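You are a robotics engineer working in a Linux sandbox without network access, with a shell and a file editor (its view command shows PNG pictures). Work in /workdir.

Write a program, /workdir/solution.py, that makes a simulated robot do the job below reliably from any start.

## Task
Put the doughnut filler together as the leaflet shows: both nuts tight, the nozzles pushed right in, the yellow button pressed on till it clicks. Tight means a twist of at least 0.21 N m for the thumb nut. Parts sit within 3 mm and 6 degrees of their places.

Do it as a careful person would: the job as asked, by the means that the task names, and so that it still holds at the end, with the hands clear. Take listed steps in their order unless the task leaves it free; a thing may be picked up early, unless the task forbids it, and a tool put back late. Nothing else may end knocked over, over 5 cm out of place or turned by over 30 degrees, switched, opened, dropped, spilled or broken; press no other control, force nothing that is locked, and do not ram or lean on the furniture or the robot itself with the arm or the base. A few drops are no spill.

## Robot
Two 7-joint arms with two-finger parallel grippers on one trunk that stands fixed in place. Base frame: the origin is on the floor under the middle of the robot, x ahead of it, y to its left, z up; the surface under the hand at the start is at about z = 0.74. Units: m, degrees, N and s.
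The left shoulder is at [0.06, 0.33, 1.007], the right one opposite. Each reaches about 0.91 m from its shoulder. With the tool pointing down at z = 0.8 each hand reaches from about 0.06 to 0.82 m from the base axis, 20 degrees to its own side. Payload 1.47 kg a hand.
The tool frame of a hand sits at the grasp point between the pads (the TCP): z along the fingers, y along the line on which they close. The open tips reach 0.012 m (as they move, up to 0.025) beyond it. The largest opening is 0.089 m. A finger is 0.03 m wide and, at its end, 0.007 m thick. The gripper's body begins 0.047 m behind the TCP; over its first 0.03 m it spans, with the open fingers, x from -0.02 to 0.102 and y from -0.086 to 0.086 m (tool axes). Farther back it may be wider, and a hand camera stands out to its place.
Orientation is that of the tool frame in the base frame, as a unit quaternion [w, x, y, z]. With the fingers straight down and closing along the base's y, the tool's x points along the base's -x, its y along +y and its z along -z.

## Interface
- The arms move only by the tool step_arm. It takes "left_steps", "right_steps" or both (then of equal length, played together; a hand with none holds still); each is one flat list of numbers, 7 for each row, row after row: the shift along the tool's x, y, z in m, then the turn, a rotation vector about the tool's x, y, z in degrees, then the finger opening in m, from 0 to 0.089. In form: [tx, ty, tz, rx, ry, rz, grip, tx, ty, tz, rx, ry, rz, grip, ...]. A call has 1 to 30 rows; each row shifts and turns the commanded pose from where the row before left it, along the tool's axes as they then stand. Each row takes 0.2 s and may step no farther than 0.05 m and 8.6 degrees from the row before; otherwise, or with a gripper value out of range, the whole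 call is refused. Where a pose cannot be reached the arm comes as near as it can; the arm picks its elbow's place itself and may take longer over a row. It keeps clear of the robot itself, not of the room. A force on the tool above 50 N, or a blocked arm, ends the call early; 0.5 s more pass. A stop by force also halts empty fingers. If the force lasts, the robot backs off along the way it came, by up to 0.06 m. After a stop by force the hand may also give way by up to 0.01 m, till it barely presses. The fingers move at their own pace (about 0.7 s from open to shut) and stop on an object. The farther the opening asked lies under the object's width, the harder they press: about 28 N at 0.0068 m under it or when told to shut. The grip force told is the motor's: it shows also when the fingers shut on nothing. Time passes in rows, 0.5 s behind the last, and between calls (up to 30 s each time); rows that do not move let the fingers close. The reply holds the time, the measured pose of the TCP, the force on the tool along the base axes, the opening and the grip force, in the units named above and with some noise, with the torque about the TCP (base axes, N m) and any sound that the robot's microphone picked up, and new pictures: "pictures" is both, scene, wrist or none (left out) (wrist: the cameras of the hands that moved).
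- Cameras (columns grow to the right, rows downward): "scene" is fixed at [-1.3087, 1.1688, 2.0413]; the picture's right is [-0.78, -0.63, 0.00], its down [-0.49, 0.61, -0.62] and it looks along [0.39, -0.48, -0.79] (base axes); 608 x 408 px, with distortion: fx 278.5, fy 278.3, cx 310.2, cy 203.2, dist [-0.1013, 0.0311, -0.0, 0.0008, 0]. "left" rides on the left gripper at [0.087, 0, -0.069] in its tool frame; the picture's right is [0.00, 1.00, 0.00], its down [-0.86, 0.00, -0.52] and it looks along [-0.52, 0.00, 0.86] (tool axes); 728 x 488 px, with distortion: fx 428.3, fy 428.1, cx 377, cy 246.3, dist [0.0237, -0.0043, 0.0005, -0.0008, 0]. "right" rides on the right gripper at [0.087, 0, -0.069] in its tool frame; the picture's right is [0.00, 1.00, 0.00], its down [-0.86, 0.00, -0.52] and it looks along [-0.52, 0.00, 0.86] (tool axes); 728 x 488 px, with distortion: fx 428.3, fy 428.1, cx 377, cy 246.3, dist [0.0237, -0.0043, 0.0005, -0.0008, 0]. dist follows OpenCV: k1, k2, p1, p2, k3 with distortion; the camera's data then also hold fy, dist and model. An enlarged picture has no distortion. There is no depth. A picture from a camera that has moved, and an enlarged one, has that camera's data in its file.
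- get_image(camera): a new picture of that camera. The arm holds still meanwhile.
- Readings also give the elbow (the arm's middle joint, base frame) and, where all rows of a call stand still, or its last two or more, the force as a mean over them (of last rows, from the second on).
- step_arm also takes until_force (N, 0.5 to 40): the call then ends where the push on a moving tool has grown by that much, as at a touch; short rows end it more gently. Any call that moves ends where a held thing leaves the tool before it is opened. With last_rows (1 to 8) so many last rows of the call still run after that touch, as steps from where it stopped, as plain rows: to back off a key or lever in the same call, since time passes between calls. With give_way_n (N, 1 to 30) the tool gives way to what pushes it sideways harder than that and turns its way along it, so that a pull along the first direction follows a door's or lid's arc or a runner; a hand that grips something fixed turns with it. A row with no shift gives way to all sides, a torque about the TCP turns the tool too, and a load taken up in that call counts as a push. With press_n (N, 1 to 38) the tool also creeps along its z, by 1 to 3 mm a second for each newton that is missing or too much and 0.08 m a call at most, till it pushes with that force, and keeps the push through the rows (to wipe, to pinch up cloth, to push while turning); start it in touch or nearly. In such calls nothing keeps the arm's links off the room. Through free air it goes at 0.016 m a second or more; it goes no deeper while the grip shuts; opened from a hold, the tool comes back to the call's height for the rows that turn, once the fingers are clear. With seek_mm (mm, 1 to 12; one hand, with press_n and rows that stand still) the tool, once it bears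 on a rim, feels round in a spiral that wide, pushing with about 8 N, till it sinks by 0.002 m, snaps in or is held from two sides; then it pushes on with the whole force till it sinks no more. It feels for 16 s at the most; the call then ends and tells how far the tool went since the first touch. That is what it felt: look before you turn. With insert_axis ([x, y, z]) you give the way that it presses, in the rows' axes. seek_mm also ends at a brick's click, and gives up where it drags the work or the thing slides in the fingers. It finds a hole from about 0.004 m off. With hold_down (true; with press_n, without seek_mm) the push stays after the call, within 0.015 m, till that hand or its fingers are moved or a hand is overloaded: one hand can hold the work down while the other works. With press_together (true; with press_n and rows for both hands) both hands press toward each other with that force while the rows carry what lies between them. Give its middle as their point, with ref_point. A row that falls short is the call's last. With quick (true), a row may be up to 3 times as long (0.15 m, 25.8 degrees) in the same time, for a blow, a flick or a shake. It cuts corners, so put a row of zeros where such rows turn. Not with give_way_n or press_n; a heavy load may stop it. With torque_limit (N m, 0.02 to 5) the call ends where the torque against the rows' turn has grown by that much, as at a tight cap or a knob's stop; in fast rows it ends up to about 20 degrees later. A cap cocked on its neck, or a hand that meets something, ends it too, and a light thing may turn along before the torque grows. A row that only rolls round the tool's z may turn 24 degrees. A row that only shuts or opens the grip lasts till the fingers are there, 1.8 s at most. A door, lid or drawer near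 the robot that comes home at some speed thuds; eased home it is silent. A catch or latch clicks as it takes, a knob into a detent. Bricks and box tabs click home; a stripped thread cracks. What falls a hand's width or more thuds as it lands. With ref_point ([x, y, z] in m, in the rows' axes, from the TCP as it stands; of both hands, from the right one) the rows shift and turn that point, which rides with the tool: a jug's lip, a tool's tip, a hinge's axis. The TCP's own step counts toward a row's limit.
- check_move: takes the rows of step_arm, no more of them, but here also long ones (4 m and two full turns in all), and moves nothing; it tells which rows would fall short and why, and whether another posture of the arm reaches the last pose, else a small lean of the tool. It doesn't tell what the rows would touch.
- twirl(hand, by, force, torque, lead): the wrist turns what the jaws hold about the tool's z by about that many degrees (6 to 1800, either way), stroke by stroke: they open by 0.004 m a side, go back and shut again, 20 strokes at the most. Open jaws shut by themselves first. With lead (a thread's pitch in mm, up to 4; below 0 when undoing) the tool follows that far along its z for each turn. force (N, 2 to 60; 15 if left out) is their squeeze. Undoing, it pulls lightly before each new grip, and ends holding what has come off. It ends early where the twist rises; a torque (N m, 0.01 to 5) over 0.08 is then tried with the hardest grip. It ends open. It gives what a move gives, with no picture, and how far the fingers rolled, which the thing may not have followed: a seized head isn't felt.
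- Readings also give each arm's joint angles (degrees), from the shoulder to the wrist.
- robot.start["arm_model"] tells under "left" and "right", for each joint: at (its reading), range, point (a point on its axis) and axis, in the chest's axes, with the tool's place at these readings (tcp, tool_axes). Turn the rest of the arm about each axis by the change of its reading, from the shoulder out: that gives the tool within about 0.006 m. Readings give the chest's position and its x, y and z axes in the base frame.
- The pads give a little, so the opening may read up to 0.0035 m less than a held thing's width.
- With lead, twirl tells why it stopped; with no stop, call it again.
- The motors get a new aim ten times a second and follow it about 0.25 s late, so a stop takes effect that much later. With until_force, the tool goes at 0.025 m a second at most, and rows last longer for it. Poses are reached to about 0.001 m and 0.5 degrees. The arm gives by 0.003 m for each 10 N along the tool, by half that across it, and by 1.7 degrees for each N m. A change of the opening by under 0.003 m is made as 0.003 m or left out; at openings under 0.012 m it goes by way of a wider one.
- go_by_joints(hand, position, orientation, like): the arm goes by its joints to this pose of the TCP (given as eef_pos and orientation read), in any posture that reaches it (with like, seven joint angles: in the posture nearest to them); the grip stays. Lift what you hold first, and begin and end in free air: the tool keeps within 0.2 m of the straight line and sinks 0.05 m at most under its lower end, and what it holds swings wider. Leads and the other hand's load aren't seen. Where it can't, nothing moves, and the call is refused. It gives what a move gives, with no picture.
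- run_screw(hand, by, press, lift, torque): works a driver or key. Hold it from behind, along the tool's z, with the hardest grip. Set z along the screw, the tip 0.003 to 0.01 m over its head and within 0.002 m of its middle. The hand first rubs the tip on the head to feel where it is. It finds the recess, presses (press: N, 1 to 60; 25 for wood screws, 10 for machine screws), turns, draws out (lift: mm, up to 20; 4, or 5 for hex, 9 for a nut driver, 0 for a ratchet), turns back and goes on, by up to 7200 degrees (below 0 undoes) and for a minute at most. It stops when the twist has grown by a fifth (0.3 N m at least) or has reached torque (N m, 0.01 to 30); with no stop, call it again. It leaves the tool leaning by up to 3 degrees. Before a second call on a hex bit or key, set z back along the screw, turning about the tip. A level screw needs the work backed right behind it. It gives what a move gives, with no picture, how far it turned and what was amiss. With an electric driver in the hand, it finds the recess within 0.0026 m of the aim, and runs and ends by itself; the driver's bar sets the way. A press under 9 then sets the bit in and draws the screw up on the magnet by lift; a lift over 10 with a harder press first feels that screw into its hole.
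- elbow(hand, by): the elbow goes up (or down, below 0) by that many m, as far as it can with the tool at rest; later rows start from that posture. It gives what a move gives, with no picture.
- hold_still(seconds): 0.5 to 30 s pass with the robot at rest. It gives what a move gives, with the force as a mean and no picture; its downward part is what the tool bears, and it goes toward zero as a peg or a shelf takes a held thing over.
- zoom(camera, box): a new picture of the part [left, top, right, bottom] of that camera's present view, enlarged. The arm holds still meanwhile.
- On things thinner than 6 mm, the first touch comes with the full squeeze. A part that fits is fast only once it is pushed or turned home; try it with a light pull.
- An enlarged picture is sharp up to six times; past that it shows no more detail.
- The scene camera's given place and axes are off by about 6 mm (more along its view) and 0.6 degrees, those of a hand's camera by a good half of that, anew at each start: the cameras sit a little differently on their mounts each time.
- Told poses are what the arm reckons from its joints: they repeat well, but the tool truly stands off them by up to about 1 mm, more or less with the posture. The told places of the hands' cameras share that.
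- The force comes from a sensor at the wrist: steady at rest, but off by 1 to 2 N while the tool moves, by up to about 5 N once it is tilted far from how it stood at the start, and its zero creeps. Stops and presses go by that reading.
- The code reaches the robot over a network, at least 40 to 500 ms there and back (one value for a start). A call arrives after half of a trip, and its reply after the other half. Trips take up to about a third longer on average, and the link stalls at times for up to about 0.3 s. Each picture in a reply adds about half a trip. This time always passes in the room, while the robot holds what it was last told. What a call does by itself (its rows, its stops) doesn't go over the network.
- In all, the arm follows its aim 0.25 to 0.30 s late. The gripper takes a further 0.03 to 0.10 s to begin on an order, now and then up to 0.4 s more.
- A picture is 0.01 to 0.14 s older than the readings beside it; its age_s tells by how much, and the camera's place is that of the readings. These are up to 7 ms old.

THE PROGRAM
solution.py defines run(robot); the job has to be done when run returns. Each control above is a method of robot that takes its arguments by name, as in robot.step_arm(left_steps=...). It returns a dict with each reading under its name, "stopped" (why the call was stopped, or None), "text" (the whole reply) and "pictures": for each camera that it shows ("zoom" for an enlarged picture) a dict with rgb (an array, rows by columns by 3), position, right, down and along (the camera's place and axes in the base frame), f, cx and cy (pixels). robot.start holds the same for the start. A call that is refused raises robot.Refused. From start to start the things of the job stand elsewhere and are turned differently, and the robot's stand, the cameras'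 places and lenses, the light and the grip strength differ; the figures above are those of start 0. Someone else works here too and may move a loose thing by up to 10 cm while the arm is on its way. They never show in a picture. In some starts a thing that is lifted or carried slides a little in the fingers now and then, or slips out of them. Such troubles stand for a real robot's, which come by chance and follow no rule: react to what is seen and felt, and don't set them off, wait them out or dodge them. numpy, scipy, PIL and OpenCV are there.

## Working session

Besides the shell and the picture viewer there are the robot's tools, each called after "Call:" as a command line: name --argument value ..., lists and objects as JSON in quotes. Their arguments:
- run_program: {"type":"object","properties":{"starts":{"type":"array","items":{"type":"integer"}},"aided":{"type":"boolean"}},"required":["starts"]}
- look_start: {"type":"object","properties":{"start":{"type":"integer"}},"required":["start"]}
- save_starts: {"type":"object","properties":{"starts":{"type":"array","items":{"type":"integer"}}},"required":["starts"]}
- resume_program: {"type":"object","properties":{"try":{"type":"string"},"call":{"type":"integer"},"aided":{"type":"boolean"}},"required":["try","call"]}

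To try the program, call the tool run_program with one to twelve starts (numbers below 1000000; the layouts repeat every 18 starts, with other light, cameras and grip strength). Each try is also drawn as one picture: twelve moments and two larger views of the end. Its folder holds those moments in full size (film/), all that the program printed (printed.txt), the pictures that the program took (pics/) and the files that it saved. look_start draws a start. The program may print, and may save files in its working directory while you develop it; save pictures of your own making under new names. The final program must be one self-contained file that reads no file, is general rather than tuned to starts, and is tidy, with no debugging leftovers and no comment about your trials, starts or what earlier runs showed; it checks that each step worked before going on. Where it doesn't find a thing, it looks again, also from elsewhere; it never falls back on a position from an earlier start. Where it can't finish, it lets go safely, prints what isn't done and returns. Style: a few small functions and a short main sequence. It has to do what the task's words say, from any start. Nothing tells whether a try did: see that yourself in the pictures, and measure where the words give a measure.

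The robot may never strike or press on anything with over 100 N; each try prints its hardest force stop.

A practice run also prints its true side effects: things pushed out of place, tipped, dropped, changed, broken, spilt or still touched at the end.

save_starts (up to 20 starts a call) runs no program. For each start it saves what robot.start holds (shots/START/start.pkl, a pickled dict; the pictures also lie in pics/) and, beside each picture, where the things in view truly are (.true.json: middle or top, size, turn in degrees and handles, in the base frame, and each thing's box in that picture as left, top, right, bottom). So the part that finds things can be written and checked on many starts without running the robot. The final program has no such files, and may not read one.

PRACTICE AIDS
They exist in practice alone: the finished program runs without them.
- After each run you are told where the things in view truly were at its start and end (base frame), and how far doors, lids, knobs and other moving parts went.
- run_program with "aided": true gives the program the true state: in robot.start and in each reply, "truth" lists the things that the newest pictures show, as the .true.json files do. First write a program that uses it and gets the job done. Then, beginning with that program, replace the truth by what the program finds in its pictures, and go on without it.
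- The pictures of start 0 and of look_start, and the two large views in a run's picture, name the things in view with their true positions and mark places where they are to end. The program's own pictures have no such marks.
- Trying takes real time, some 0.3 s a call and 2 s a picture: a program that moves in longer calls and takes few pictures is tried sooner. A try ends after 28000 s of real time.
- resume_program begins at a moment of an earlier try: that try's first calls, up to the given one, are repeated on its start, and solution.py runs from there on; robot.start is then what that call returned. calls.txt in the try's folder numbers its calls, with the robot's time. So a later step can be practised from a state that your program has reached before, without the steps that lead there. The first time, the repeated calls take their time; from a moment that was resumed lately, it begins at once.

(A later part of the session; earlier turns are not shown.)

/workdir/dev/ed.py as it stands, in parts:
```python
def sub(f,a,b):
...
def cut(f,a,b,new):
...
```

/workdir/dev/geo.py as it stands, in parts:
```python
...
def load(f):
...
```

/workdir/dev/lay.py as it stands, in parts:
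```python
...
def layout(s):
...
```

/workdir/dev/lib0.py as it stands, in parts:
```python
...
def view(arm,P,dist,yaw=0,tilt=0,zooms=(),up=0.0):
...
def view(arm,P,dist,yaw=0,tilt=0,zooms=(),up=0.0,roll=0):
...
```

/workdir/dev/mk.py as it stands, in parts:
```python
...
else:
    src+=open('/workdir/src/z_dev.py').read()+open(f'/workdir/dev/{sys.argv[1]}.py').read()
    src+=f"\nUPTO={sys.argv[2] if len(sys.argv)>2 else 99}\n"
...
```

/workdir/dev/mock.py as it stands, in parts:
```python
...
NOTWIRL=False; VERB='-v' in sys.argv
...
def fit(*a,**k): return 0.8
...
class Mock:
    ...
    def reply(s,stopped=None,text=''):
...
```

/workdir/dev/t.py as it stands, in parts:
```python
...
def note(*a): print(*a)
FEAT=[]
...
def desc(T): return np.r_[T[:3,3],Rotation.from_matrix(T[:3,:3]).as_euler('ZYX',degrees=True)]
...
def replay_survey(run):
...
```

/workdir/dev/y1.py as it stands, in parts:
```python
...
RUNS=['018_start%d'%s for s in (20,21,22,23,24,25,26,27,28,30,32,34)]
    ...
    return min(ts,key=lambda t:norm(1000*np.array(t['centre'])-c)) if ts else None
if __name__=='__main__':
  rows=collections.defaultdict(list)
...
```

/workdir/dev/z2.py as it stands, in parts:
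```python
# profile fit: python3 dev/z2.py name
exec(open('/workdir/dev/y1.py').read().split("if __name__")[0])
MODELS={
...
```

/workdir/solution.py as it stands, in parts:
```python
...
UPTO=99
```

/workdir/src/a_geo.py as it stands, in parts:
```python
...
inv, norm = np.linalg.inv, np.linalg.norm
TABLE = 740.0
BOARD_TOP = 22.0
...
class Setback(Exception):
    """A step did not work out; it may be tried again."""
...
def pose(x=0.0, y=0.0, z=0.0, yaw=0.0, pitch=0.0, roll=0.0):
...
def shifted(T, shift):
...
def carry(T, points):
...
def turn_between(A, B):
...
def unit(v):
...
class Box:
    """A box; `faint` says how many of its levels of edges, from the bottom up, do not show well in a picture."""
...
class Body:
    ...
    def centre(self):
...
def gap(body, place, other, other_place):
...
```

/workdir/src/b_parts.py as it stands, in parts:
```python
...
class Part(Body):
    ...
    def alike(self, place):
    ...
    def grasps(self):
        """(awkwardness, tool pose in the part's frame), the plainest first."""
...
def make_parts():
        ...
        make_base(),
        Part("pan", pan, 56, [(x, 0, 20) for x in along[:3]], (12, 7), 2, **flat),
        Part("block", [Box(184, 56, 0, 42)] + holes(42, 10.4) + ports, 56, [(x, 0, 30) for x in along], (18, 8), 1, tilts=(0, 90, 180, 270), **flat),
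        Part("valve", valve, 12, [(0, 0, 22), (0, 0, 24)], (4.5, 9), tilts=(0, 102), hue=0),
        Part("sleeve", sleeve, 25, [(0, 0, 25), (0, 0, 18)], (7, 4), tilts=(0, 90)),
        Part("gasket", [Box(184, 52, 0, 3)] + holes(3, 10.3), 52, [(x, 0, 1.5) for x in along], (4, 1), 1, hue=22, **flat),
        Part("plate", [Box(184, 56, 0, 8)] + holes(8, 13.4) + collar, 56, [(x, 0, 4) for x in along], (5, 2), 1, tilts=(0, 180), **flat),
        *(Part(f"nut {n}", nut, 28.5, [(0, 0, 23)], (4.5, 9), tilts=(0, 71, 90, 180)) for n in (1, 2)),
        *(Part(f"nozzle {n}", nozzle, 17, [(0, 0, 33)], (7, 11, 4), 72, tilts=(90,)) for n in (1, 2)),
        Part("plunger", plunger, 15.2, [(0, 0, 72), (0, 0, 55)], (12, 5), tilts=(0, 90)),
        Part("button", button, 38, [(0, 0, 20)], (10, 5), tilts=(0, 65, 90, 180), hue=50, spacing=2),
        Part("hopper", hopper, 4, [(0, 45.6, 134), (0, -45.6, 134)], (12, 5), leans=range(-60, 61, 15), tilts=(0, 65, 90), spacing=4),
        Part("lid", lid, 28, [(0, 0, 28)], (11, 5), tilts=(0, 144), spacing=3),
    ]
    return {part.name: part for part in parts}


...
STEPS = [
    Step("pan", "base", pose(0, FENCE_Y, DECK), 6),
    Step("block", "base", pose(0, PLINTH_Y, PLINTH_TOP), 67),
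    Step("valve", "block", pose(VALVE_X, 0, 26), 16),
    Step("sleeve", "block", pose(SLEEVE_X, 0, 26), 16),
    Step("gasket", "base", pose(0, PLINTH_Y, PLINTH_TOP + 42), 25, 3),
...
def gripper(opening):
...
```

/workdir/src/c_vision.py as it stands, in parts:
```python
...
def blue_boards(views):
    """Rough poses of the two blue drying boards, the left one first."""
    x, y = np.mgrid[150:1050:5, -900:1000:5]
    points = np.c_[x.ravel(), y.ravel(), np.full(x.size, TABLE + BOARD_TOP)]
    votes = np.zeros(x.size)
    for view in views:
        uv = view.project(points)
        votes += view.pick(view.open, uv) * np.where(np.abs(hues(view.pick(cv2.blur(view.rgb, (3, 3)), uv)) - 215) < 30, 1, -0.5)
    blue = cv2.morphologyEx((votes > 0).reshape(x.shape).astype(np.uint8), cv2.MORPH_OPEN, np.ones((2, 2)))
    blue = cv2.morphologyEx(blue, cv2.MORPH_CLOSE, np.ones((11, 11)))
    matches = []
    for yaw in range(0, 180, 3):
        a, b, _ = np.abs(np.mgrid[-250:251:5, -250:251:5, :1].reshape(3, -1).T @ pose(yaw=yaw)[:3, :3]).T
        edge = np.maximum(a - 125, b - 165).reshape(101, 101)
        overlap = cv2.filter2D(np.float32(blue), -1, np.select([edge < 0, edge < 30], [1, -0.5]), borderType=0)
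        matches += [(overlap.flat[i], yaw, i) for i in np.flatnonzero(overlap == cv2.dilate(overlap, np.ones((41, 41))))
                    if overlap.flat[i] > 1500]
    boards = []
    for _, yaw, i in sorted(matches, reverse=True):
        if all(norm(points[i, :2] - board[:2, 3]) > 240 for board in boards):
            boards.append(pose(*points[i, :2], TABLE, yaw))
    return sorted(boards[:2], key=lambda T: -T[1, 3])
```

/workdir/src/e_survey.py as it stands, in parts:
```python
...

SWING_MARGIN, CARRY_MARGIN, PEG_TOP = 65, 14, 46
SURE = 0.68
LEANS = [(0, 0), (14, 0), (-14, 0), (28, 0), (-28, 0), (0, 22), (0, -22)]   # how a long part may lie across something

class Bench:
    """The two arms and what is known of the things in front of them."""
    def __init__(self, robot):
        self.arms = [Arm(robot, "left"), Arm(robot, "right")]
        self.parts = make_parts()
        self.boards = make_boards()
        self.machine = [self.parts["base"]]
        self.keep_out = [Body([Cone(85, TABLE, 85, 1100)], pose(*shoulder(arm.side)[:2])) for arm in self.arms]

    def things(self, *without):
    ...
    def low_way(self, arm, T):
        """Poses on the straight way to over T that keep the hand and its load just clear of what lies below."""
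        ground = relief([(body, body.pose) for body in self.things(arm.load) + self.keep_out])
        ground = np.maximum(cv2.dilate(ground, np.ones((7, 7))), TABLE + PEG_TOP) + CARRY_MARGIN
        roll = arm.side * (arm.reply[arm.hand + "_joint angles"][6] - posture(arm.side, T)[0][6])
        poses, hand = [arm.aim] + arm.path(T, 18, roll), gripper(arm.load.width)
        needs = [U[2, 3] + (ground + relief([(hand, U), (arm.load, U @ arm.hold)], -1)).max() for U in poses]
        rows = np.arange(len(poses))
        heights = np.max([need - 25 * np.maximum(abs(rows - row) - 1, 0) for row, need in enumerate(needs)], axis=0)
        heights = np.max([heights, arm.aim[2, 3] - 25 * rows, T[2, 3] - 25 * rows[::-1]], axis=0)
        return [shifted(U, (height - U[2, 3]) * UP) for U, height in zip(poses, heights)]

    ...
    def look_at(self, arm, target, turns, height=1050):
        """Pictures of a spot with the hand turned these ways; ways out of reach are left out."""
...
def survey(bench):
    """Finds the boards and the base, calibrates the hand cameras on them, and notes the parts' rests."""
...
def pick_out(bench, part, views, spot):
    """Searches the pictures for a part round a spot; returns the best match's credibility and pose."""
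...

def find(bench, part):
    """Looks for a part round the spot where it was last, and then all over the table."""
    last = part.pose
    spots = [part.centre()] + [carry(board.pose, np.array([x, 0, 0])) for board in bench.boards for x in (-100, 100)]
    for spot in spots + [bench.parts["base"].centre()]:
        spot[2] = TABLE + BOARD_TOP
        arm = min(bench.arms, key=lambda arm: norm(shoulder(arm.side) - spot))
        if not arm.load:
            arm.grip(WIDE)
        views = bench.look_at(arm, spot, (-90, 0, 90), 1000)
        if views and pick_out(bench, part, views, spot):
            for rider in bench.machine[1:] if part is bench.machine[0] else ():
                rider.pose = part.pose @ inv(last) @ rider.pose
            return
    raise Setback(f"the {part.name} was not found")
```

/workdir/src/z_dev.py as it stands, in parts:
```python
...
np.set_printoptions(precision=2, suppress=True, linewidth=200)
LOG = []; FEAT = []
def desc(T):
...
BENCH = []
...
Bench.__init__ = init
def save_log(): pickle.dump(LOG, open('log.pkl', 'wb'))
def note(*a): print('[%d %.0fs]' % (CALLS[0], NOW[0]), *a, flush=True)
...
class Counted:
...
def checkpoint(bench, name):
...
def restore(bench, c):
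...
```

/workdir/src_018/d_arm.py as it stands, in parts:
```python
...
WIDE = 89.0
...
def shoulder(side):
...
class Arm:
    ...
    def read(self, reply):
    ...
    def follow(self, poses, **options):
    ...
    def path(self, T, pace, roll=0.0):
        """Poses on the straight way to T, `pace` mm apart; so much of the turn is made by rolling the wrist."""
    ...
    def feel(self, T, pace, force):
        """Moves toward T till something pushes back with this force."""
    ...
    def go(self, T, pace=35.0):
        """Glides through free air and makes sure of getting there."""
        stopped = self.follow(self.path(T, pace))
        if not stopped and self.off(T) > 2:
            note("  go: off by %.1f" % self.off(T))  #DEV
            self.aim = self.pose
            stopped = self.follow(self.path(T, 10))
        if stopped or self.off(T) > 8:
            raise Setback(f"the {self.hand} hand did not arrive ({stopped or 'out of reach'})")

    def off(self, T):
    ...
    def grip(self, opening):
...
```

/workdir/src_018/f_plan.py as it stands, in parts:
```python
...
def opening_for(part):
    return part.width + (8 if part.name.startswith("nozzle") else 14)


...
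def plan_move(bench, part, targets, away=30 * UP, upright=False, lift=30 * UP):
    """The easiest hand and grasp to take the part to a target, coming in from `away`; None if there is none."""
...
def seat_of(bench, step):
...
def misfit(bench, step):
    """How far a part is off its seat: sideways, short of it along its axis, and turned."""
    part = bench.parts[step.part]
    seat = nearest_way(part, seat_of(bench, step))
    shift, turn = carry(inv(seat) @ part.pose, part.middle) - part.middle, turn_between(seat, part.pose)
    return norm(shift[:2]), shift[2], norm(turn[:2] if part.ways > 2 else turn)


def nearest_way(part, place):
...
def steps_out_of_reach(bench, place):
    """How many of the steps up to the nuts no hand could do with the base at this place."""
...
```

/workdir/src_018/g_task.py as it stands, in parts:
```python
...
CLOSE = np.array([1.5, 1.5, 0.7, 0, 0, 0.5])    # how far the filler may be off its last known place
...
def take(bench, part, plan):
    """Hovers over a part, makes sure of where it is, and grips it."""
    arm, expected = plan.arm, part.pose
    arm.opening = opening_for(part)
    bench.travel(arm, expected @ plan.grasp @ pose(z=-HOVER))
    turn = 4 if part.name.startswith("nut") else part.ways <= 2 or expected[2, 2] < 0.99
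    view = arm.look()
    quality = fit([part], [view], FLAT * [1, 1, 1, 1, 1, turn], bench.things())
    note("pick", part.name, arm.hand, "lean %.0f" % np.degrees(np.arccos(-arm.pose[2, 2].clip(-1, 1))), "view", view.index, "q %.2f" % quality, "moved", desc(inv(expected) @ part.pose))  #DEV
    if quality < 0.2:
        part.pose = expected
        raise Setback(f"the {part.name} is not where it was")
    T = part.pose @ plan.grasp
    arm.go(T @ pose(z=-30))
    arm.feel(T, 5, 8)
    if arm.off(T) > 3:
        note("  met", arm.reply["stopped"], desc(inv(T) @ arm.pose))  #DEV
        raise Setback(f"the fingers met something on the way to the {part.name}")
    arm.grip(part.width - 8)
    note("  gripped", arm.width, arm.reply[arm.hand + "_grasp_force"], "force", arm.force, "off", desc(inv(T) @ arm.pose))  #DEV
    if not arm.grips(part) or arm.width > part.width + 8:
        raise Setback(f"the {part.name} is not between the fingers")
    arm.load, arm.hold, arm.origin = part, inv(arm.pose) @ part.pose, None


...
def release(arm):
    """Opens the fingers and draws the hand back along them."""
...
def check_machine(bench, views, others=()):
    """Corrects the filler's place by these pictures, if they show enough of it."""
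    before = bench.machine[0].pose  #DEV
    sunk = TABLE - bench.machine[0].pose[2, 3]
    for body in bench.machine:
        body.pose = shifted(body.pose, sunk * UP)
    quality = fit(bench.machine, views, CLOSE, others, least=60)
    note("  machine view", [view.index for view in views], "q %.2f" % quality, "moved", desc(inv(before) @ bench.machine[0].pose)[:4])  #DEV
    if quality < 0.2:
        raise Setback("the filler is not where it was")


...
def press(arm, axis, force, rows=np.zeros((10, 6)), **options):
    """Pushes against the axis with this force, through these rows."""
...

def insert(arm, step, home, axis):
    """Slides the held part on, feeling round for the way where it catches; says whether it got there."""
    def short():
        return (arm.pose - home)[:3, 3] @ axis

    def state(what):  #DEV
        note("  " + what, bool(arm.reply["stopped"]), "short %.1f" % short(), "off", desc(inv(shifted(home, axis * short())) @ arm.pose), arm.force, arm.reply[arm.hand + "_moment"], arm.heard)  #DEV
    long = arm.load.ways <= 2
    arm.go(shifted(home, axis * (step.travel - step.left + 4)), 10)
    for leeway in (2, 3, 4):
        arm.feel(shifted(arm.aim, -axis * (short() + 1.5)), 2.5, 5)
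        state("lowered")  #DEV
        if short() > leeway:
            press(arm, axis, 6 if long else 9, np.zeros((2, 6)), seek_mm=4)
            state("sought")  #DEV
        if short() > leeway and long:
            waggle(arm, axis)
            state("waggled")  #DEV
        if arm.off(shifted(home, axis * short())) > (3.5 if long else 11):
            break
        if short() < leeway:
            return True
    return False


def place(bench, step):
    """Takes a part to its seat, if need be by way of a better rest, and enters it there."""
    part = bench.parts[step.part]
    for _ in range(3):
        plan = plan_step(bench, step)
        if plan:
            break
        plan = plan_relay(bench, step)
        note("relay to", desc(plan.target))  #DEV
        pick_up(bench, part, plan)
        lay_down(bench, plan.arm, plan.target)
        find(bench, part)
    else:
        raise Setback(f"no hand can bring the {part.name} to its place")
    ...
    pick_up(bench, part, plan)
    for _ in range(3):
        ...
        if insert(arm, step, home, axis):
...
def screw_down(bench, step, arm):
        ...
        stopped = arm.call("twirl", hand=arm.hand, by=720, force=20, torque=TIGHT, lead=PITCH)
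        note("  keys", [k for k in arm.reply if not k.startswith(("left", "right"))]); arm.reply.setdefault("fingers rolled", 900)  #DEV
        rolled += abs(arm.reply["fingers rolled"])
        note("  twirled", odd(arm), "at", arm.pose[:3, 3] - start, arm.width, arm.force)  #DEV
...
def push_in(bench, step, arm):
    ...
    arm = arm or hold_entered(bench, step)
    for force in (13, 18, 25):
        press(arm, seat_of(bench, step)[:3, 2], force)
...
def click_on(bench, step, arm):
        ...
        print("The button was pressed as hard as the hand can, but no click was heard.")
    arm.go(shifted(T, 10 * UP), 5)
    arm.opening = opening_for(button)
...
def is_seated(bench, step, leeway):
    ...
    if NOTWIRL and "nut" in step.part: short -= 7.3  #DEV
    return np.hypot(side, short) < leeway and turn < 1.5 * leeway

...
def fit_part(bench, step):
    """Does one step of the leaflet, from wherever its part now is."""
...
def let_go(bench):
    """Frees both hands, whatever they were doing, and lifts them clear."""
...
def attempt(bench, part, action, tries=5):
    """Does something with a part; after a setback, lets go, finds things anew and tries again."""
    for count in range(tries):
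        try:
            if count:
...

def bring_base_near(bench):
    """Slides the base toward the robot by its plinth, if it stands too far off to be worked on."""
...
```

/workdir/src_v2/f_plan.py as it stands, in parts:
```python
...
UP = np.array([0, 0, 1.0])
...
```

```bash
cd /workdir; python3 - <<'E'
exec(open('/workdir/dev/ed.py').read())
sub('d_arm.py','''        if not stopped and self.off(T) > 2:
            note("  go: off by %.1f" % self.off(T))  #DEV
            self.aim = self.pose
            stopped = self.follow(self.path(T, 10))
''','''        for _ in range(3):
            if not stopped and self.off(T) > 2:
                note("  go: off by %.1f" % self.off(T))  #DEV
                self.aim = self.pose
                stopped = self.follow(self.path(T, 10))
''')
sub('e_survey.py','''SWING_MARGIN, CARRY_MARGIN, PEG_TOP = 65, 14, 46
SURE = 0.68
''','''SWING_MARGIN, CARRY_MARGIN = 65, 14
DOUBTFUL, LIKELY, SURE = 0.33, 0.52, 0.68       # how credible a match in the pictures is
''')
sub('e_survey.py','TABLE + PEG_TOP)','TABLE + BOARD_TOP)')
sub('e_survey.py','''        self.machine = [self.parts["base"]]
''','''        self.machine = [self.parts["base"]]
        self.found = set()                      # what has been searched for and found during this step
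''')
cut('e_survey.py','def find(bench, part):',None,'''def search_spot(bench, part, spot, turns):
    spot = np.r_[spot[:2], TABLE + BOARD_TOP]
    arm = min(bench.arms, key=lambda arm: norm(shoulder(arm.side) - spot))
    if not arm.load:
        arm.grip(WIDE)
    views = bench.look_at(arm, spot, turns, 1000)
    FINDS.append(dict(part=part.name, views=[v.index for v in views], spot=spot, last=part.pose))  #DEV
    return pick_out(bench, part, views, spot) if views else (0, part.pose)


def find(bench, part):
    """Looks for a part round the spot where it was last, and then all over the table."""
    last, matches = part.pose, []
    spots = [carry(board.pose, np.array([x, y, 0])) for board in bench.boards for x in (-110, 110) for y in (-100, 100)]
    spots += [bench.parts["base"].centre() + [x, 0, 0] for x in (-150, 0, 150)]
    for spot in [part.centre()] + sorted(spots, key=lambda spot: norm(spot - part.centre())):
        part.pose = last
        credit, part.pose = search_spot(bench, part, spot, (-90, 0, 90))
        if credit > DOUBTFUL and (credit < LIKELY or norm((part.centre() - spot)[:2]) > 70):
            credit, part.pose = search_spot(bench, part, part.centre(), (-135, -45, 45, 135))
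        note("  FIND", part.name, "%.2f" % credit, "round", spot[:2], "at", part.centre(), desc(part.pose)[3:])  #DEV
        matches.append((credit, part.pose))
        if credit > LIKELY - 0.02 * len(matches):
            break
    credit, part.pose = max(matches, key=lambda match: match[0])
    if credit < DOUBTFUL:
        part.pose = last
        raise Setback(f"the {part.name} was not found")
    bench.found.add(part)
    for rider in bench.machine[1:] if part is bench.machine[0] else ():
        rider.pose = part.pose @ inv(last) @ rider.pose
''')
sub('z_dev.py','LOG = []; FEAT = []','LOG = []; FEAT = []; FINDS = []')
sub('z_dev.py',"def save_log(): pickle.dump(LOG, open('log.pkl', 'wb'))","def save_log(): pickle.dump(LOG, open('log.pkl', 'wb')); pickle.dump(FINDS, open('finds.pkl', 'wb'))")
sub('f_plan.py','''    return part.width + (8 if part.name.startswith("nozzle") else 14)''','''    return max(part.width + (8 if part.name.startswith("nozzle") else 14), 26)''')
sub('f_plan.py','''    seat = nearest_way(part, seat_of(bench, step))
    shift, turn = carry(inv(seat) @ part.pose, part.middle) - part.middle, turn_between(seat, part.pose)
''','''    seat = nearest_way(part, seat_of(bench, step))
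    shift, turn = (inv(seat) @ part.pose)[:3, 3], turn_between(seat, part.pose)
''')
sub('g_task.py','''    if quality < 0.2:
        part.pose = expected
        raise Setback(f"the {part.name} is not where it was")
''','''    if quality < 0.2:
        part.pose = expected
        if part not in bench.found:
            raise Setback(f"the {part.name} is not where it was")
''')
sub('g_task.py','''    before = bench.machine[0].pose  #DEV
    sunk = TABLE - bench.machine[0].pose[2, 3]
    for body in bench.machine:
        body.pose = shifted(body.pose, sunk * UP)
    quality = fit(bench.machine, views, CLOSE, others, least=60)
    note("  machine view", [view.index for view in views], "q %.2f" % quality, "moved", desc(inv(before) @ bench.machine[0].pose)[:4])  #DEV
    if quality < 0.2:
        raise Setback("the filler is not where it was")
''','''    known = [body.pose for body in bench.machine]
    for body in bench.machine:
        body.pose = shifted(body.pose, (TABLE - known[0][2, 3]) * UP)
    quality = fit(bench.machine, views, CLOSE, others, least=60)
    note("  machine view", [view.index for view in views], "q %.2f" % quality, "moved", desc(inv(known[0]) @ bench.machine[0].pose)[:4])  #DEV
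    if quality < 0.22:
        for body, place in zip(bench.machine, known):
            body.pose = place
        if bench.machine[0] not in bench.found:
            raise Setback("the filler is not where it was")
''')
sub('g_task.py','''def insert(arm, step, home, axis):''','''def peck(arm, axis):
    """Taps round the spot where a tall part has landed on a rim, till it sinks."""
    start = arm.pose
    along = unit(np.cross(axis, start[:3, 1]))
    for a, b in sorted(itertools.product((0, 3, -3, 6, -6), (0, 2.5, -2.5)), key=lambda ab: np.hypot(ab[0], 1.5 * ab[1]))[1:]:
        over = shifted(start, a * along + b * np.cross(along, axis) + 3 * axis)
        arm.follow([shifted(arm.aim, 4 * axis), over, over])
        arm.feel(shifted(over, -11 * axis), 1.5, 4)
        note("    peck", a, b, "%.1f" % ((start - arm.pose)[:3, 3] @ axis))  #DEV
        if (start - arm.pose)[:3, 3] @ axis > 5.5:
            return


def insert(arm, step, home, axis):''')
sub('g_task.py','''        if short() > leeway:
            press(''','''        if short() > step.travel - 4 and arm.load.name == "hopper":
            peck(arm, axis)
            state("pecked")  #DEV
        elif short() > leeway:
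            press(''')
sub('g_task.py','''        note("  keys", [k for k in arm.reply if not k.startswith(("left", "right"))]); arm.reply.setdefault("fingers rolled", 900)  #DEV
''','')
sub('g_task.py','for force in (13, 18, 25):','for force in (10, 14, 18):')
sub('g_task.py','''    arm.go(shifted(T, 10 * UP), 5)''','''    arm.go(shifted(T, 25 * UP), 8)''')
sub('g_task.py','''    return np.hypot(side, short) < leeway and turn < 1.5 * leeway''','''    return np.hypot(side, short) < leeway and turn < leeway * (2 if bench.parts[step.part].ways > 2 else 1)''')
sub('g_task.py','''    for count in range(tries):
        try:''','''    bench.found.clear()
    for arm in bench.arms:
        arm.heard = ""
    for count in range(tries):
        try:''')
cut('g_task.py','def bring_base_near(bench):',None,'''def pull_needed(bench):
    """The shift toward the robot that brings the base within reach for all steps."""
    base, front = bench.machine[0], -unit(sum(board.pose[:3, 1] for board in bench.boards))
    room = min((board.pose - base.pose)[:3, 3] @ front for board in bench.boards) + 105
    counts = {}
    for distance in np.arange(0, max(room, 1), 15):
        counts[distance] = steps_out_of_reach(bench, shifted(base.pose, front * distance))
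        if counts[distance] == 0:
            break
    note("pull", "room", room, {int(k): v for k, v in counts.items()})  #DEV
    return front * min(counts, key=counts.get)


def bring_base_near(bench):
    """Slides the base by its plinth, in short strokes, while it stands too far off to be worked on."""
    base = bench.machine[0]
    for _ in range(3):
        start, shift = base.pose, pull_needed(bench)
        if not shift.any():
            return
        shift = unit(shift) * min(norm(shift) + 15, 50)
        plan = plan_move(bench, base, [shifted(start, shift)])
        if plan is None:
            raise Setback("no hand can pull the base nearer")
        try:
            take(bench, base, plan)
            plan.arm.follow(plan.arm.path(shifted(plan.arm.aim, shift), 6))
            note("  pulled", plan.arm.reply["stopped"], plan.arm.force, plan.arm.width, desc(inv(shifted(start, shift)) @ base.pose))  #DEV
            release(plan.arm)
        finally:
            base.pose = shifted(start, (base.pose - start)[:3, 3] * [1, 1, 0])
        find(bench, base)


def run(robot):
    bench = Bench(robot)
    try:
        survey(bench)
        checkpoint(bench, "survey")  #DEV
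        attempt(bench, bench.parts["base"], functools.partial(bring_base_near, bench))
        for step in STEPS:
            checkpoint(bench, step.part)  #DEV
            attempt(bench, bench.parts[step.part], functools.partial(fit_part, bench, step))
    except Setback as setback:
        missing = [step.part for step in STEPS if bench.parts[step.part] not in bench.machine]
        print(f"Not finished: {setback}. Still to be fitted: {', '.join(missing)}.")
    finally:
        let_go(bench)
''')
E
cat > dev/r6.py <<'E'
# plain driver: the real run(), with logging, optional resume
RESUME=None; NOTWIRL=False
def DROP(arm,poses): return False
_run=run
def run(robot):
    try:
        if RESUME:
            bench=Bench(Counted(robot)); restore(bench,RESUME)
            bench.keep_out.append(Body([Box(600, 10, z, z + 31) for z in range(0, 310, 31)], bench.boards[0].pose @ pose(20, 200, roll=-25)))
            for step in STEPS[:UPTO]:
                if bench.parts[step.part] in bench.machine: continue
                checkpoint(bench,step.part); attempt(bench,bench.parts[step.part],lambda: fit_part(bench,step))
            let_go(bench)
        else: _run(Counted(robot))
    except Exception: traceback.print_exc(); note('CRASH')
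    checkpoint(BENCH[0],'end')
    print('\n'*30)
E
sed -i 's/^FEAT=\[\]/FEAT=[]; FINDS=[]/' dev/t.py; sed -i 's/^def odd(arm): return .*/&\ndef checkpoint(*a): pass/' dev/mock.py
cat dev/lay.py | head -30; (python3 dev/mock.py 13 5 > /tmp/m1 2>&1 &) ; cat > /tmp/s.py <<'E'
exec(open('/workdir/dev/y1.py').read().split("if __name__")[0])
for r in RUNS:
    t=time.time(); L,b,V=replay_survey(r); e=[e for e in L if e['boards'][0] is not None][0]
    print(r,[desc(inv(T)@B.pose)[[0,1,3]] for T,B in zip(e['boards'],b.boards)],desc(inv(e['poses']['base'])@b.parts['base'].pose)[[0,1,3]],'%.0fs'%(time.time()-t),flush=True)
E
python3 /tmp/s.py; cat /tmp/m1
```

```text
exec(open('/workdir/dev/t.py').read())
def layout(s):
    th={}
    for f in glob.glob(f'/workdir/shots/{s}/pics/*.true.json'):
        for t in json.load(open(f))['things']: th[t['name']]=t
    bench=Bench(FakeRobot)
    def P(n): t=th[n]; return pose(t['centre'][0]*1000,t['centre'][1]*1000,t['foot_top_z'][0]*1000,t['yaw'])
    bench.parts['base'].pose=P('doughnut filler base')
    bench.boards[0].pose=P('pump block')@inv(RESTS[0]['block'])
    for n,k in (('drip pan','pan'),('hopper lid','lid'),('plunger button','button')):
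        if n in th: bench.boards[1].pose=P(n)@inv(RESTS[1][k]); break
    for b,r in zip(bench.boards,RESTS):
        for n,T in r.items(): bench.parts[n].pose=b.pose@T
    bench.keep_out.append(Body([Box(600, 10, z, z + 31) for z in range(0, 310, 31)], bench.boards[0].pose @ pose(20, 200, roll=-25)))
    return bench,th
def lean(T): return round(np.degrees(np.arccos(np.clip(-T[2,2],-1,1))))
def plans(bench):
    out=[]; keep={n:p.pose for n,p in bench.parts.items()}
    for st in STEPS:
        part=bench.parts[st.part]; p=plan_step(bench,st)
        out.append(f"{st.part[:4]}{st.part[-1] if st.part[-1] in '12' else ''}:"+(f"{p.arm.hand[0]}{lean(part.pose@p.grasp)}/{lean(p.target@p.grasp)}({p.cost:.1f})" if p else 'NONE'))
        part.pose=seat_of(bench,st)
    for n,T in keep.items(): bench.parts[n].pose=T
    return ' '.join(out)
if __name__=='__main__':
  print({n:len(p.grasps) for n,p in PARTS.items()})
  for s in map(int,sys.argv[1:]):
    bench,th=layout(s); t=time.time()
    print(s,desc(bench.parts['base'].pose)[[0,1,3]].round(),plans(bench),round(time.time()-t),flush=True)
018_start20 [array([ 0.05,  0.08, -0.02]), array([0.14, 0.2 , 0.01])] [ 0.   -0.02 -0.  ] 15s
018_start21 [array([0.11, 0.15, 0.  ]), array([ 0.1 ,  0.19, -0.01])] [-0.04  0.02  0.  ] 14s
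018_start22 [array([ 0.02, -0.01,  0.  ]), array([0.01, 0.1 , 0.13])] [-0.1   0.06 -0.09] 13s
018_start23 [array([-0.,  0., -0.]), array([ 0.09,  0.07, -0.02])] [-0.01  0.02  0.  ] 14s
018_start24 [array([-0.02, -0.01,  0.07]), array([0.12, 0.16, 0.06])] [0.08 0.18 0.05] 14s
018_start25 [array([ 0., -0.,  0.]), array([ 0.1 ,  0.11, -0.02])] [-0.02  0.01  0.04] 14s
018_start26 [array([-0.01,  0.  , -0.  ]), array([ 0.03,  0.05, -0.01])] [-0.04 -0.    0.01] 14s
018_start27 [array([-0.01,  0.  , -0.01]), array([ 0.09,  0.21, -0.02])] [-0. -0.  0.] 14s
018_start28 [array([ 0.25, -0.42,  0.03]), array([-0.03, -0.03, -0.02])] [-0.04 -0.05 -0.03] 14s
018_start30 [array([ 0.01, -0.  ,  0.  ]), array([ 0.11,  0.19, -0.  ])] [-0.04  0.04  0.01] 15s
018_start32 [array([0.14, 0.04, 0.01]), array([ 0.02, -0.01,  0.  ])] [-0.02  0.   -0.  ] 13s
018_start34 [array([ 0.02, -0.  ,  0.01]), array([ 0.05,  0.17, -0.01])] [-0.02  0.01 -0.  ] 13s
Traceback (most recent call last):
  File "/workdir/dev/mock.py", line 44, in <module>
    for st in STEPS: attempt(bench,bench.parts[st.part],lambda: fit_part(bench,st),2)
                     ~~~~~~~^^^^^^^^^^^^^^^^^^^^^^^^^^^^^^^^^^^^^^^^^^^^^^^^^^^^^^^^^
  File "<string>", line 346, in attempt
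Setback: the nozzle 2 could not be dealt with
pull room 61.86315740601173 {0: 0}
relay to [ 289.  -199.5  771.5  -90.    90.     0. ]
nozzle 2: no hand can bring the nozzle 2 to its place
  SETBACK [ 289.  -199.5  745.5  -90.    90.     0. ]
nozzle 2: no hand can bring the nozzle 2 to its place
  SETBACK [ 289.  -199.5  745.5  -90.    90.     0. ]
layout 13 sim 619 calls 181 cpu 68
```

```bash
cd /workdir; cat /tmp/m1 | tail -5; (python3 dev/lay.py 0 1 2 3 4 5 6 7 8 > /tmp/l1 2>&1 &); python3 dev/lay.py 9 10 11 12 13 14 15 16 17 > /tmp/l2 2>&1; sleep 20; cat /tmp/l1; tail -n +2 /tmp/l2
```

```text
nozzle 2: no hand can bring the nozzle 2 to its place
  SETBACK [ 289.  -199.5  745.5  -90.    90.     0. ]
nozzle 2: no hand can bring the nozzle 2 to its place
  SETBACK [ 289.  -199.5  745.5  -90.    90.     0. ]
layout 13 sim 619 calls 181 cpu 68
{'base': 60, 'pan': 42, 'block': 124, 'valve': 126, 'sleeve': 288, 'gasket': 132, 'plate': 132, 'nut 1': 144, 'nut 2': 144, 'nozzle 1': 216, 'nozzle 2': 216, 'plunger': 266, 'button': 144, 'hopper': 108, 'lid': 64}
0 [ 385.  -32. -142.] pan:l0/0(0.0) bloc:l0/0(0.0) valv:r0/0(1.3) slee:r0/0(0.0) gask:r0/0(0.1) plat:l0/0(0.1) nut 1:l0/0(0.0) nut 2:r0/0(0.1) nozz1:l0/0(1.0) nozz2:NONE plun:r0/0(0.0) butt:r0/0(0.0) hopp:r0/0(0.0) lid:r0/0(0.2) 74
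1 [ 376. -289.  179.] pan:r0/0(0.0) bloc:r0/0(0.0) valv:r0/0(0.0) slee:r0/0(0.0) gask:r0/0(0.6) plat:r0/0(0.0) nut 1:r0/0(0.0) nut 2:r0/0(0.2) nozz1:r0/0(1.0) nozz2:NONE plun:r0/0(0.0) butt:r0/0(0.0) hopp:r0/0(0.0) lid:r0/0(0.0) 60
2 [ 410.  -22. -108.] pan:l0/0(0.0) bloc:l0/0(0.1) valv:l15/15(1.3) slee:r0/0(0.5) gask:r0/0(0.0) plat:l0/0(0.0) nut 1:l0/0(0.0) nut 2:l0/0(0.0) nozz1:l0/0(1.0) nozz2:NONE plun:r0/0(0.2) butt:l0/0(0.0) hopp:r0/0(0.0) lid:r0/0(0.0) 60
3 [ 597. -125. -179.] pan:r15/15(0.9) bloc:l15/15(0.9) valv:r0/0(0.0) slee:r0/0(0.0) gask:r0/0(0.0) plat:r0/0(0.0) nut 1:r0/0(0.0) nut 2:r0/0(0.0) nozz1:l10/10(1.1) nozz2:NONE plun:r0/0(0.0) butt:r0/0(0.0) hopp:r0/0(0.0) lid:r0/0(0.0) 34
4 [606. 436.  15.] pan:l0/0(0.0) bloc:l15/15(3.5) valv:l0/0(0.0) slee:l0/0(0.0) gask:l0/0(0.0) plat:l0/0(0.0) nut 1:l0/0(0.0) nut 2:l0/0(0.0) nozz1:l30/0(1.5) nozz2:NONE plun:l0/0(0.0) butt:l0/0(0.0) hopp:l0/0(0.3) lid:l0/0(0.6) 15
5 [ 695.   76. -104.] pan:l15/15(0.8) bloc:NONE valv:l30/30(2.4) slee:r15/15(0.9) gask:NONE plat:NONE nut 1:l15/15(0.7) nut 2:r15/15(0.7) nozz1:l15/0(1.2) nozz2:NONE plun:r15/15(1.7) butt:r15/15(1.6) hopp:r30/30(2.4) lid:r45/45(3.3) 57
9 [ 536.  288. -155.] pan:l0/0(0.0) bloc:l0/0(0.0) valv:l0/0(0.0) slee:l0/0(0.0) gask:l0/0(0.0) plat:l0/0(0.0) nut 1:l0/0(0.0) nut 2:l0/0(0.0) nozz1:l0/0(1.0) nozz2:NONE plun:l0/0(0.5) butt:l0/0(0.2) hopp:l15/15(0.8) lid:l0/0(0.1) 41
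10 [636.  -9. -79.] pan:r0/0(0.0) bloc:l15/15(0.8) valv:r15/15(1.3) slee:r0/0(0.3) gask:l0/0(1.4) plat:l15/15(1.0) nut 1:r15/15(0.7) nut 2:r0/0(0.5) nozz1:l15/0(1.1) nozz2:NONE plun:r15/15(0.7) butt:r15/15(0.7) hopp:r15/15(0.7) lid:r15/15(0.9) 31
11 [399.   1.   3.] pan:l0/0(0.0) bloc:l0/0(0.1) valv:r0/0(0.6) slee:r0/0(0.0) gask:r0/0(0.0) plat:r0/0(0.1) nut 1:l0/0(0.0) nut 2:r0/0(0.0) nozz1:l0/5(1.0) nozz2:NONE plun:r0/0(0.0) butt:r0/0(0.0) hopp:r0/0(0.0) lid:r0/0(0.5) 48
12 [ 547.   76. -115.] pan:r0/0(0.0) bloc:l0/0(0.0) valv:r0/0(0.4) slee:r0/0(0.0) gask:l0/0(0.0) plat:l0/0(0.0) nut 1:l0/0(0.2) nut 2:r0/0(0.0) nozz1:l0/0(1.0) nozz2:NONE plun:r0/0(0.0) butt:r0/0(0.0) hopp:r0/0(0.3) lid:r15/15(0.7) 29
13 [451.  -6. -89.] pan:l0/0(0.0) bloc:l0/0(0.0) valv:r0/0(1.0) slee:r0/0(0.0) gask:l0/0(0.0) plat:l0/0(0.5) nut 1:r0/0(0.0) nut 2:l0/0(0.0) nozz1:l0/0(1.0) nozz2:NONE plun:r0/0(0.0) butt:l0/0(0.0) hopp:r0/0(0.0) lid:r0/0(0.0) 39
14 [545.  25. -29.] pan:l0/0(0.0) bloc:l0/0(0.0) valv:r0/0(0.0) slee:r0/0(0.0) gask:l0/0(0.0) plat:l0/0(0.0) nut 1:l0/0(0.0) nut 2:r0/0(0.1) nozz1:l0/0(1.0) nozz2:NONE plun:r0/0(0.0) butt:r0/0(0.1) hopp:r0/0(0.0) lid:r0/0(0.7) 33
15 [ 558.  -36. -144.] pan:r0/0(0.1) bloc:l0/0(0.0) valv:r0/0(0.0) slee:r0/0(0.0) gask:r0/0(0.1) plat:l0/0(0.0) nut 1:r0/0(0.0) nut 2:r0/0(0.0) nozz1:l0/0(1.0) nozz2:NONE plun:r0/0(0.0) butt:r0/0(0.0) hopp:r0/0(0.0) lid:r0/0(0.2) 31
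16 [529. 379.  40.] pan:l0/0(0.0) bloc:l0/0(0.1) valv:l0/0(0.0) slee:l0/0(0.0) gask:l0/0(0.7) plat:l0/0(0.4) nut 1:l0/0(0.0) nut 2:l0/0(0.0) nozz1:l0/5(1.0) nozz2:NONE plun:l0/0(0.0) butt:l0/0(0.1) hopp:l0/0(0.0) lid:l0/0(0.0) 28
17 [530. 169.  -3.] pan:l0/0(0.0) bloc:l0/0(0.0) valv:l0/0(0.5) slee:l15/15(0.9) gask:l0/0(0.1) plat:l0/0(0.0) nut 1:l0/0(0.0) nut 2:l0/0(0.0) nozz1:l0/0(1.0) nozz2:NONE plun:l15/15(0.7) butt:l0/0(0.0) hopp:r15/15(0.7) lid:l15/15(0.7) 41
```

```bash
cd /workdir; cat > /tmp/d.py <<'E'
exec(open('/workdir/dev/lay.py').read().split("if __name__")[0])
bench,th=layout(13)
for st in STEPS[:9]: bench.parts[st.part].pose=seat_of(bench,st)
st=STEPS[9]; part=bench.parts[st.part]; arm=bench.arms[0]
def why(T,op):
    return {getattr(o,'name','board'):round(gap(gripper(op),T,o,o.pose),1) for o in bench.things(part) if gap(gripper(op),T,o,o.pose)<2}
for cost,g in part.grasps[:12]:
    src=[w@g for w in part.alike(part.pose)]; T=min(src,key=lambda T:T[2,2])
    dst=[w@g for w in part.alike(seat_of(bench,st))]; U=min(dst,key=lambda T:T[2,2])
    if T[2,2]<-0.8: print('%.2f'%cost,desc(g),why(T,26),why(U,26),why(U,25))
E
python3 /tmp/d.py; sed -i 's/grasps\[:12\]/grasps[:60]/' /tmp/d.py; python3 /tmp/d.py | head -20
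```

```text
0.50 [-18.   0.  33.   0.  90.   0.] {} {'block': np.float64(-2.0), 'gasket': np.float64(-0.0), 'plate': np.float64(-2.0)} {'block': np.float64(-2.0), 'gasket': np.float64(-0.0), 'plate': np.float64(-2.0)}
0.50 [ 18.   0.  33.   0. -90.   0.] {} {'block': np.float64(-2.0), 'gasket': np.float64(0.0), 'plate': np.float64(-2.0)} {'block': np.float64(-2.0), 'gasket': np.float64(0.0), 'plate': np.float64(-2.0)}
0.65 [-21.   0.  33.   0.  90.   0.] {} {'block': np.float64(-2.0), 'gasket': np.float64(-0.0), 'plate': np.float64(-2.0)} {'block': np.float64(-2.0), 'gasket': np.float64(-0.0), 'plate': np.float64(-2.0)}
0.50 [-18.   0.  33.   0.  90.   0.] {} {'block': np.float64(-2.0), 'gasket': np.float64(-0.0), 'plate': np.float64(-2.0)} {'block': np.float64(-2.0), 'gasket': np.float64(-0.0), 'plate': np.float64(-2.0)}
0.50 [ 18.   0.  33.   0. -90.   0.] {} {'block': np.float64(-2.0), 'gasket': np.float64(0.0), 'plate': np.float64(-2.0)} {'block': np.float64(-2.0), 'gasket': np.float64(0.0), 'plate': np.float64(-2.0)}
0.65 [-21.   0.  33.   0.  90.   0.] {} {'block': np.float64(-2.0), 'gasket': np.float64(-0.0), 'plate': np.float64(-2.0)} {'block': np.float64(-2.0), 'gasket': np.float64(-0.0), 'plate': np.float64(-2.0)}
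0.65 [ 21.   0.  33.   0. -90.   0.] {} {'block': np.float64(-2.0), 'gasket': np.float64(-0.0), 'plate': np.float64(-2.0)} {'block': np.float64(-2.0), 'gasket': np.float64(-0.0), 'plate': np.float64(-2.0)}
0.70 [-14.   0.  33.   0.  90.   0.] {} {'block': np.float64(-2.0), 'gasket': np.float64(-0.0), 'plate': np.float64(-2.0)} {'block': np.float64(-2.0), 'gasket': np.float64(-0.0), 'plate': np.float64(-2.0)}
0.70 [ 14.   0.  33.   0. -90.   0.] {} {'block': np.float64(-2.0), 'gasket': np.float64(0.0), 'plate': np.float64(-2.0)} {'block': np.float64(-2.0), 'gasket': np.float64(0.0), 'plate': np.float64(-2.0)}
1.00 [-17.38   0.    28.34   0.    75.     0.  ] {} {'block': np.float64(-6.8), 'gasket': np.float64(-4.7), 'plate': np.float64(-4.9), 'nut 2': np.float64(-10.5)} {'block': np.float64(-6.8), 'gasket': np.float64(-5.2), 'plate': np.float64(-5.2), 'nut 2': np.float64(-10.5)}
1.00 [-18.   0.  23.   0.  90.   0.] {'board': np.float64(1.0)} {'block': np.float64(-12.0), 'gasket': np.float64(-4.7), 'plate': np.float64(-4.7), 'nut 2': np.float64(-4.6)} {'block': np.float64(-12.0), 'gasket': np.float64(-5.2), 'plate': np.float64(-5.2), 'nut 2': np.float64(-4.6)}
1.00 [-18.   0.  43.   0.  90.   0.] {'board': np.float64(1.0)} {} {}
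1.00 [-17.38   0.    37.66 180.    75.   180.  ] {} {'block': np.float64(-3.3)} {'block': np.float64(-3.3)}
1.00 [ 17.38   0.    37.66 180.   -75.   180.  ] {} {'block': np.float64(-3.3)} {'block': np.float64(-3.3)}
1.00 [ 18.   0.  43.   0. -90.   0.] {'board': np.float64(1.0)} {} {}
1.00 [ 18.   0.  23.   0. -90.   0.] {'board': np.float64(1.0)} {'block': np.float64(-12.0), 'gasket': np.float64(-4.7), 'plate': np.float64(-4.7), 'nut 2': np.float64(-4.6)} {'block': np.float64(-12.0), 'gasket': np.float64(-5.2), 'plate': np.float64(-5.2), 'nut 2': np.float64(-4.6)}
1.00 [ 17.38   0.    28.34   0.   -75.     0.  ] {} {'block': np.float64(-6.8), 'gasket': np.float64(-4.7), 'plate': np.float64(-4.9), 'nut 2': np.float64(-10.5)} {'block': np.float64(-6.8), 'gasket': np.float64(-5.2), 'plate': np.float64(-5.2), 'nut 2': np.float64(-10.5)}
1.15 [-20.28   0.    27.57   0.    75.     0.  ] {} {'block': np.float64(-7.6), 'gasket': np.float64(-4.7), 'plate': np.float64(-4.7), 'nut 2': np.float64(-8.1)} {'block': np.float64(-7.6), 'gasket': np.float64(-5.2), 'plate': np.float64(-5.2), 'nut 2': np.float64(-8.1)}
1.15 [-21.   0.  23.   0.  90.   0.] {'board': np.float64(1.0)} {'block': np.float64(-12.0), 'gasket': np.float64(-4.7), 'plate': np.float64(-4.7), 'nut 2': np.float64(-1.8)} {'block': np.float64(-12.0), 'gasket': np.float64(-5.2), 'plate': np.float64(-5.2), 'nut 2': np.float64(-1.8)}
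1.15 [-21.   0.  43.   0.  90.   0.] {'board': np.float64(1.0)} {} {}
1.15 [-20.28   0.    38.43 180.    75.   180.  ] {} {'block': np.float64(-2.5)} {'block': np.float64(-2.5)}
1.15 [ 20.28   0.    38.43 180.   -75.   180.  ] {} {'block': np.float64(-2.5)} {'block': np.float64(-2.5)}
1.15 [ 21.   0.  43.   0. -90.   0.] {'board': np.float64(1.0)} {} {}
```

```bash
cd /workdir; python3 - <<'E'
exec(open('/workdir/dev/ed.py').read())
sub('b_parts.py','nozzle, 17, [(0, 0, 33)]','nozzle, 17, [(0, 0, 40.5)]')
E
pkill -f lay.py; (python3 dev/lay.py 4 7 > /tmp/l1 2>&1 &) ; python3 dev/lay.py 13 10 | tail -2; cat /tmp/l1 | tail -2; python3 dev/mock.py 13; python3 dev/mk.py r6
```

```text
13 [451.  -6. -89.] pan:l0/0(0.0) bloc:l0/0(0.0) valv:r0/0(1.0) slee:r0/0(0.0) gask:l0/0(0.0) plat:l0/0(0.5) nut 1:r0/0(0.0) nut 2:l0/0(0.0) nozz1:l0/0(0.5) nozz2:l0/0(0.5) plun:r0/0(0.0) butt:l0/0(0.0) hopp:r0/0(0.0) lid:r0/0(0.0) 7
10 [636.  -9. -79.] pan:r0/0(0.0) bloc:l15/15(0.8) valv:r15/15(1.3) slee:r0/0(0.3) gask:l0/0(1.4) plat:l15/15(1.0) nut 1:r15/15(0.7) nut 2:r0/0(0.5) nozz1:l15/0(0.6) nozz2:l15/0(0.6) plun:r15/15(0.7) butt:r15/15(0.7) hopp:r15/15(0.7) lid:r15/15(0.9) 11
{'base': 60, 'pan': 42, 'block': 124, 'valve': 126, 'sleeve': 288, 'gasket': 132, 'plate': 132, 'nut 1': 144, 'nut 2': 144, 'nozzle 1': 216, 'nozzle 2': 216, 'plunger': 266, 'button': 144, 'hopper': 108, 'lid': 64}
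4 [606. 436.  15.] pan:l0/0(0.0) bloc:l15/15(3.5) valv:l0/0(0.0) slee:l0/0(0.0) gask:l0/0(0.0) plat:l0/0(0.0) nut 1:l0/0(0.0) nut 2:l0/0(0.0) nozz1:l30/0(1.0) nozz2:NONE plun:l0/0(0.0) butt:l0/0(0.0) hopp:l0/0(0.3) lid:l0/0(0.6) 12
pull room 61.86315740601173 {0: 0}
layout 13 sim 770 calls 266 cpu 14
```

```bash
cd /workdir; sed -i "s/^def find(bench,part): .*/def find(bench,part):\n    if part.name!='base': part.pose=shifted(part.pose,UP*(TABLE+BOARD_TOP-carry(part.pose,part.hull)[:,2].min()))/" dev/mock.py; (python3 dev/mock.py 7 8 > /tmp/m1 2>&1 &); python3 dev/mock.py 4 16 5; sleep 30; cat /tmp/m1; sed -n '/== nozzle 2/,/== plunger/p' runs/018_start22/printed.txt | cut -c1-160
```

```text
pull room 42.88867424044979 {0: 0}
relay to [750.17 745.17 771.5  135.    55.   -90.  ]
layout 4 sim 755 calls 272 cpu 28
pull room 81.12119282771187 {0: 0}
layout 16 sim 753 calls 265 cpu 9
pull room 108.98650299018554 {0: 5, 15: 4, 30: 1, 45: 0}
pull room 58.98650301630046 {0: 0}
layout 5 sim 819 calls 298 cpu 107
pull room 71.88252680421775 {0: 5, 15: 3, 30: 1, 45: 0}
pull room 21.882526830337483 {0: 0}
  carry by joints
layout 7 sim 800 calls 287 cpu 85
pull room 57.00000002399994 {0: 1, 15: 1, 30: 0}
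pull room 12.000000063000002 {0: 0}
  carry by joints
layout 8 sim 833 calls 300 cpu 48
[265 613s] == nozzle 2 21:35:46 cpu 55
[265 613s] relay to [469.5 199.1 771.5 -90.   50.  -90. ]
[268 647s] pick nozzle 2 left lean 49 view 72 q 0.40 moved [-0.    1.2  -4.41  0.    0.    0.37]
[271 652s]   gripped 16.8 22.3 force [-0.5  0.4  0.3] off [-0.06  0.19 -0.06 -0.18 -0.19 -0.11]
[272 653s]   held view 73 q 0.52 side [-0.    0.92 -0.    0.21  0.   -0.  ] seen [ 2.6  -0.01 -2.88 -0.11 -0.15 -0.06]
[273 655s]   lifted 16.8 force [-0.1  0.3  0. ]
[275 660s]   TEST DROP nozzle 2 at 14/38 [688.49 609.68 867.71 -99.62  60.37 -29.32]
nozzle 2: the nozzle 2 slipped out of the fingers (test)
[276 662s]   SETBACK [688.49 609.68 867.71 -99.62  60.37 -29.32]
[286 683s]   truth nozzle 2 [720. 534. 749.] 65.0 76 dist 41
[286 683s]   SEEDED nozzle 2 [74, 75, 76] q 0.36 [677.83 553.51 750.67 145.11  88.18 169.26] tilt 76 dc [-0.67  0.91  0.25] clear 0.9
nozzle 2: no hand can bring the nozzle 2 to its place
[286 683s]   SETBACK [677.83 553.51 750.67 145.11  88.18 169.26]
[293 716s]   truth nozzle 2 [720. 534. 749.] 65.0 76 dist 1
[293 716s]   SEEDED nozzle 2 [77, 78, 79] q 0.30 [678.1  553.28 749.96 153.31  89.01 177.45] tilt 76 dc [-0.39  0.67  0.18] clear 0.7
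nozzle 2: no hand can bring the nozzle 2 to its place
[293 716s]   SETBACK [678.1  553.28 749.96 153.31  89.01 177.45]
[293 716s] GAVE UP the nozzle 2 could not be dealt with
[293 716s] == plunger 21:39:02 cpu 111
```

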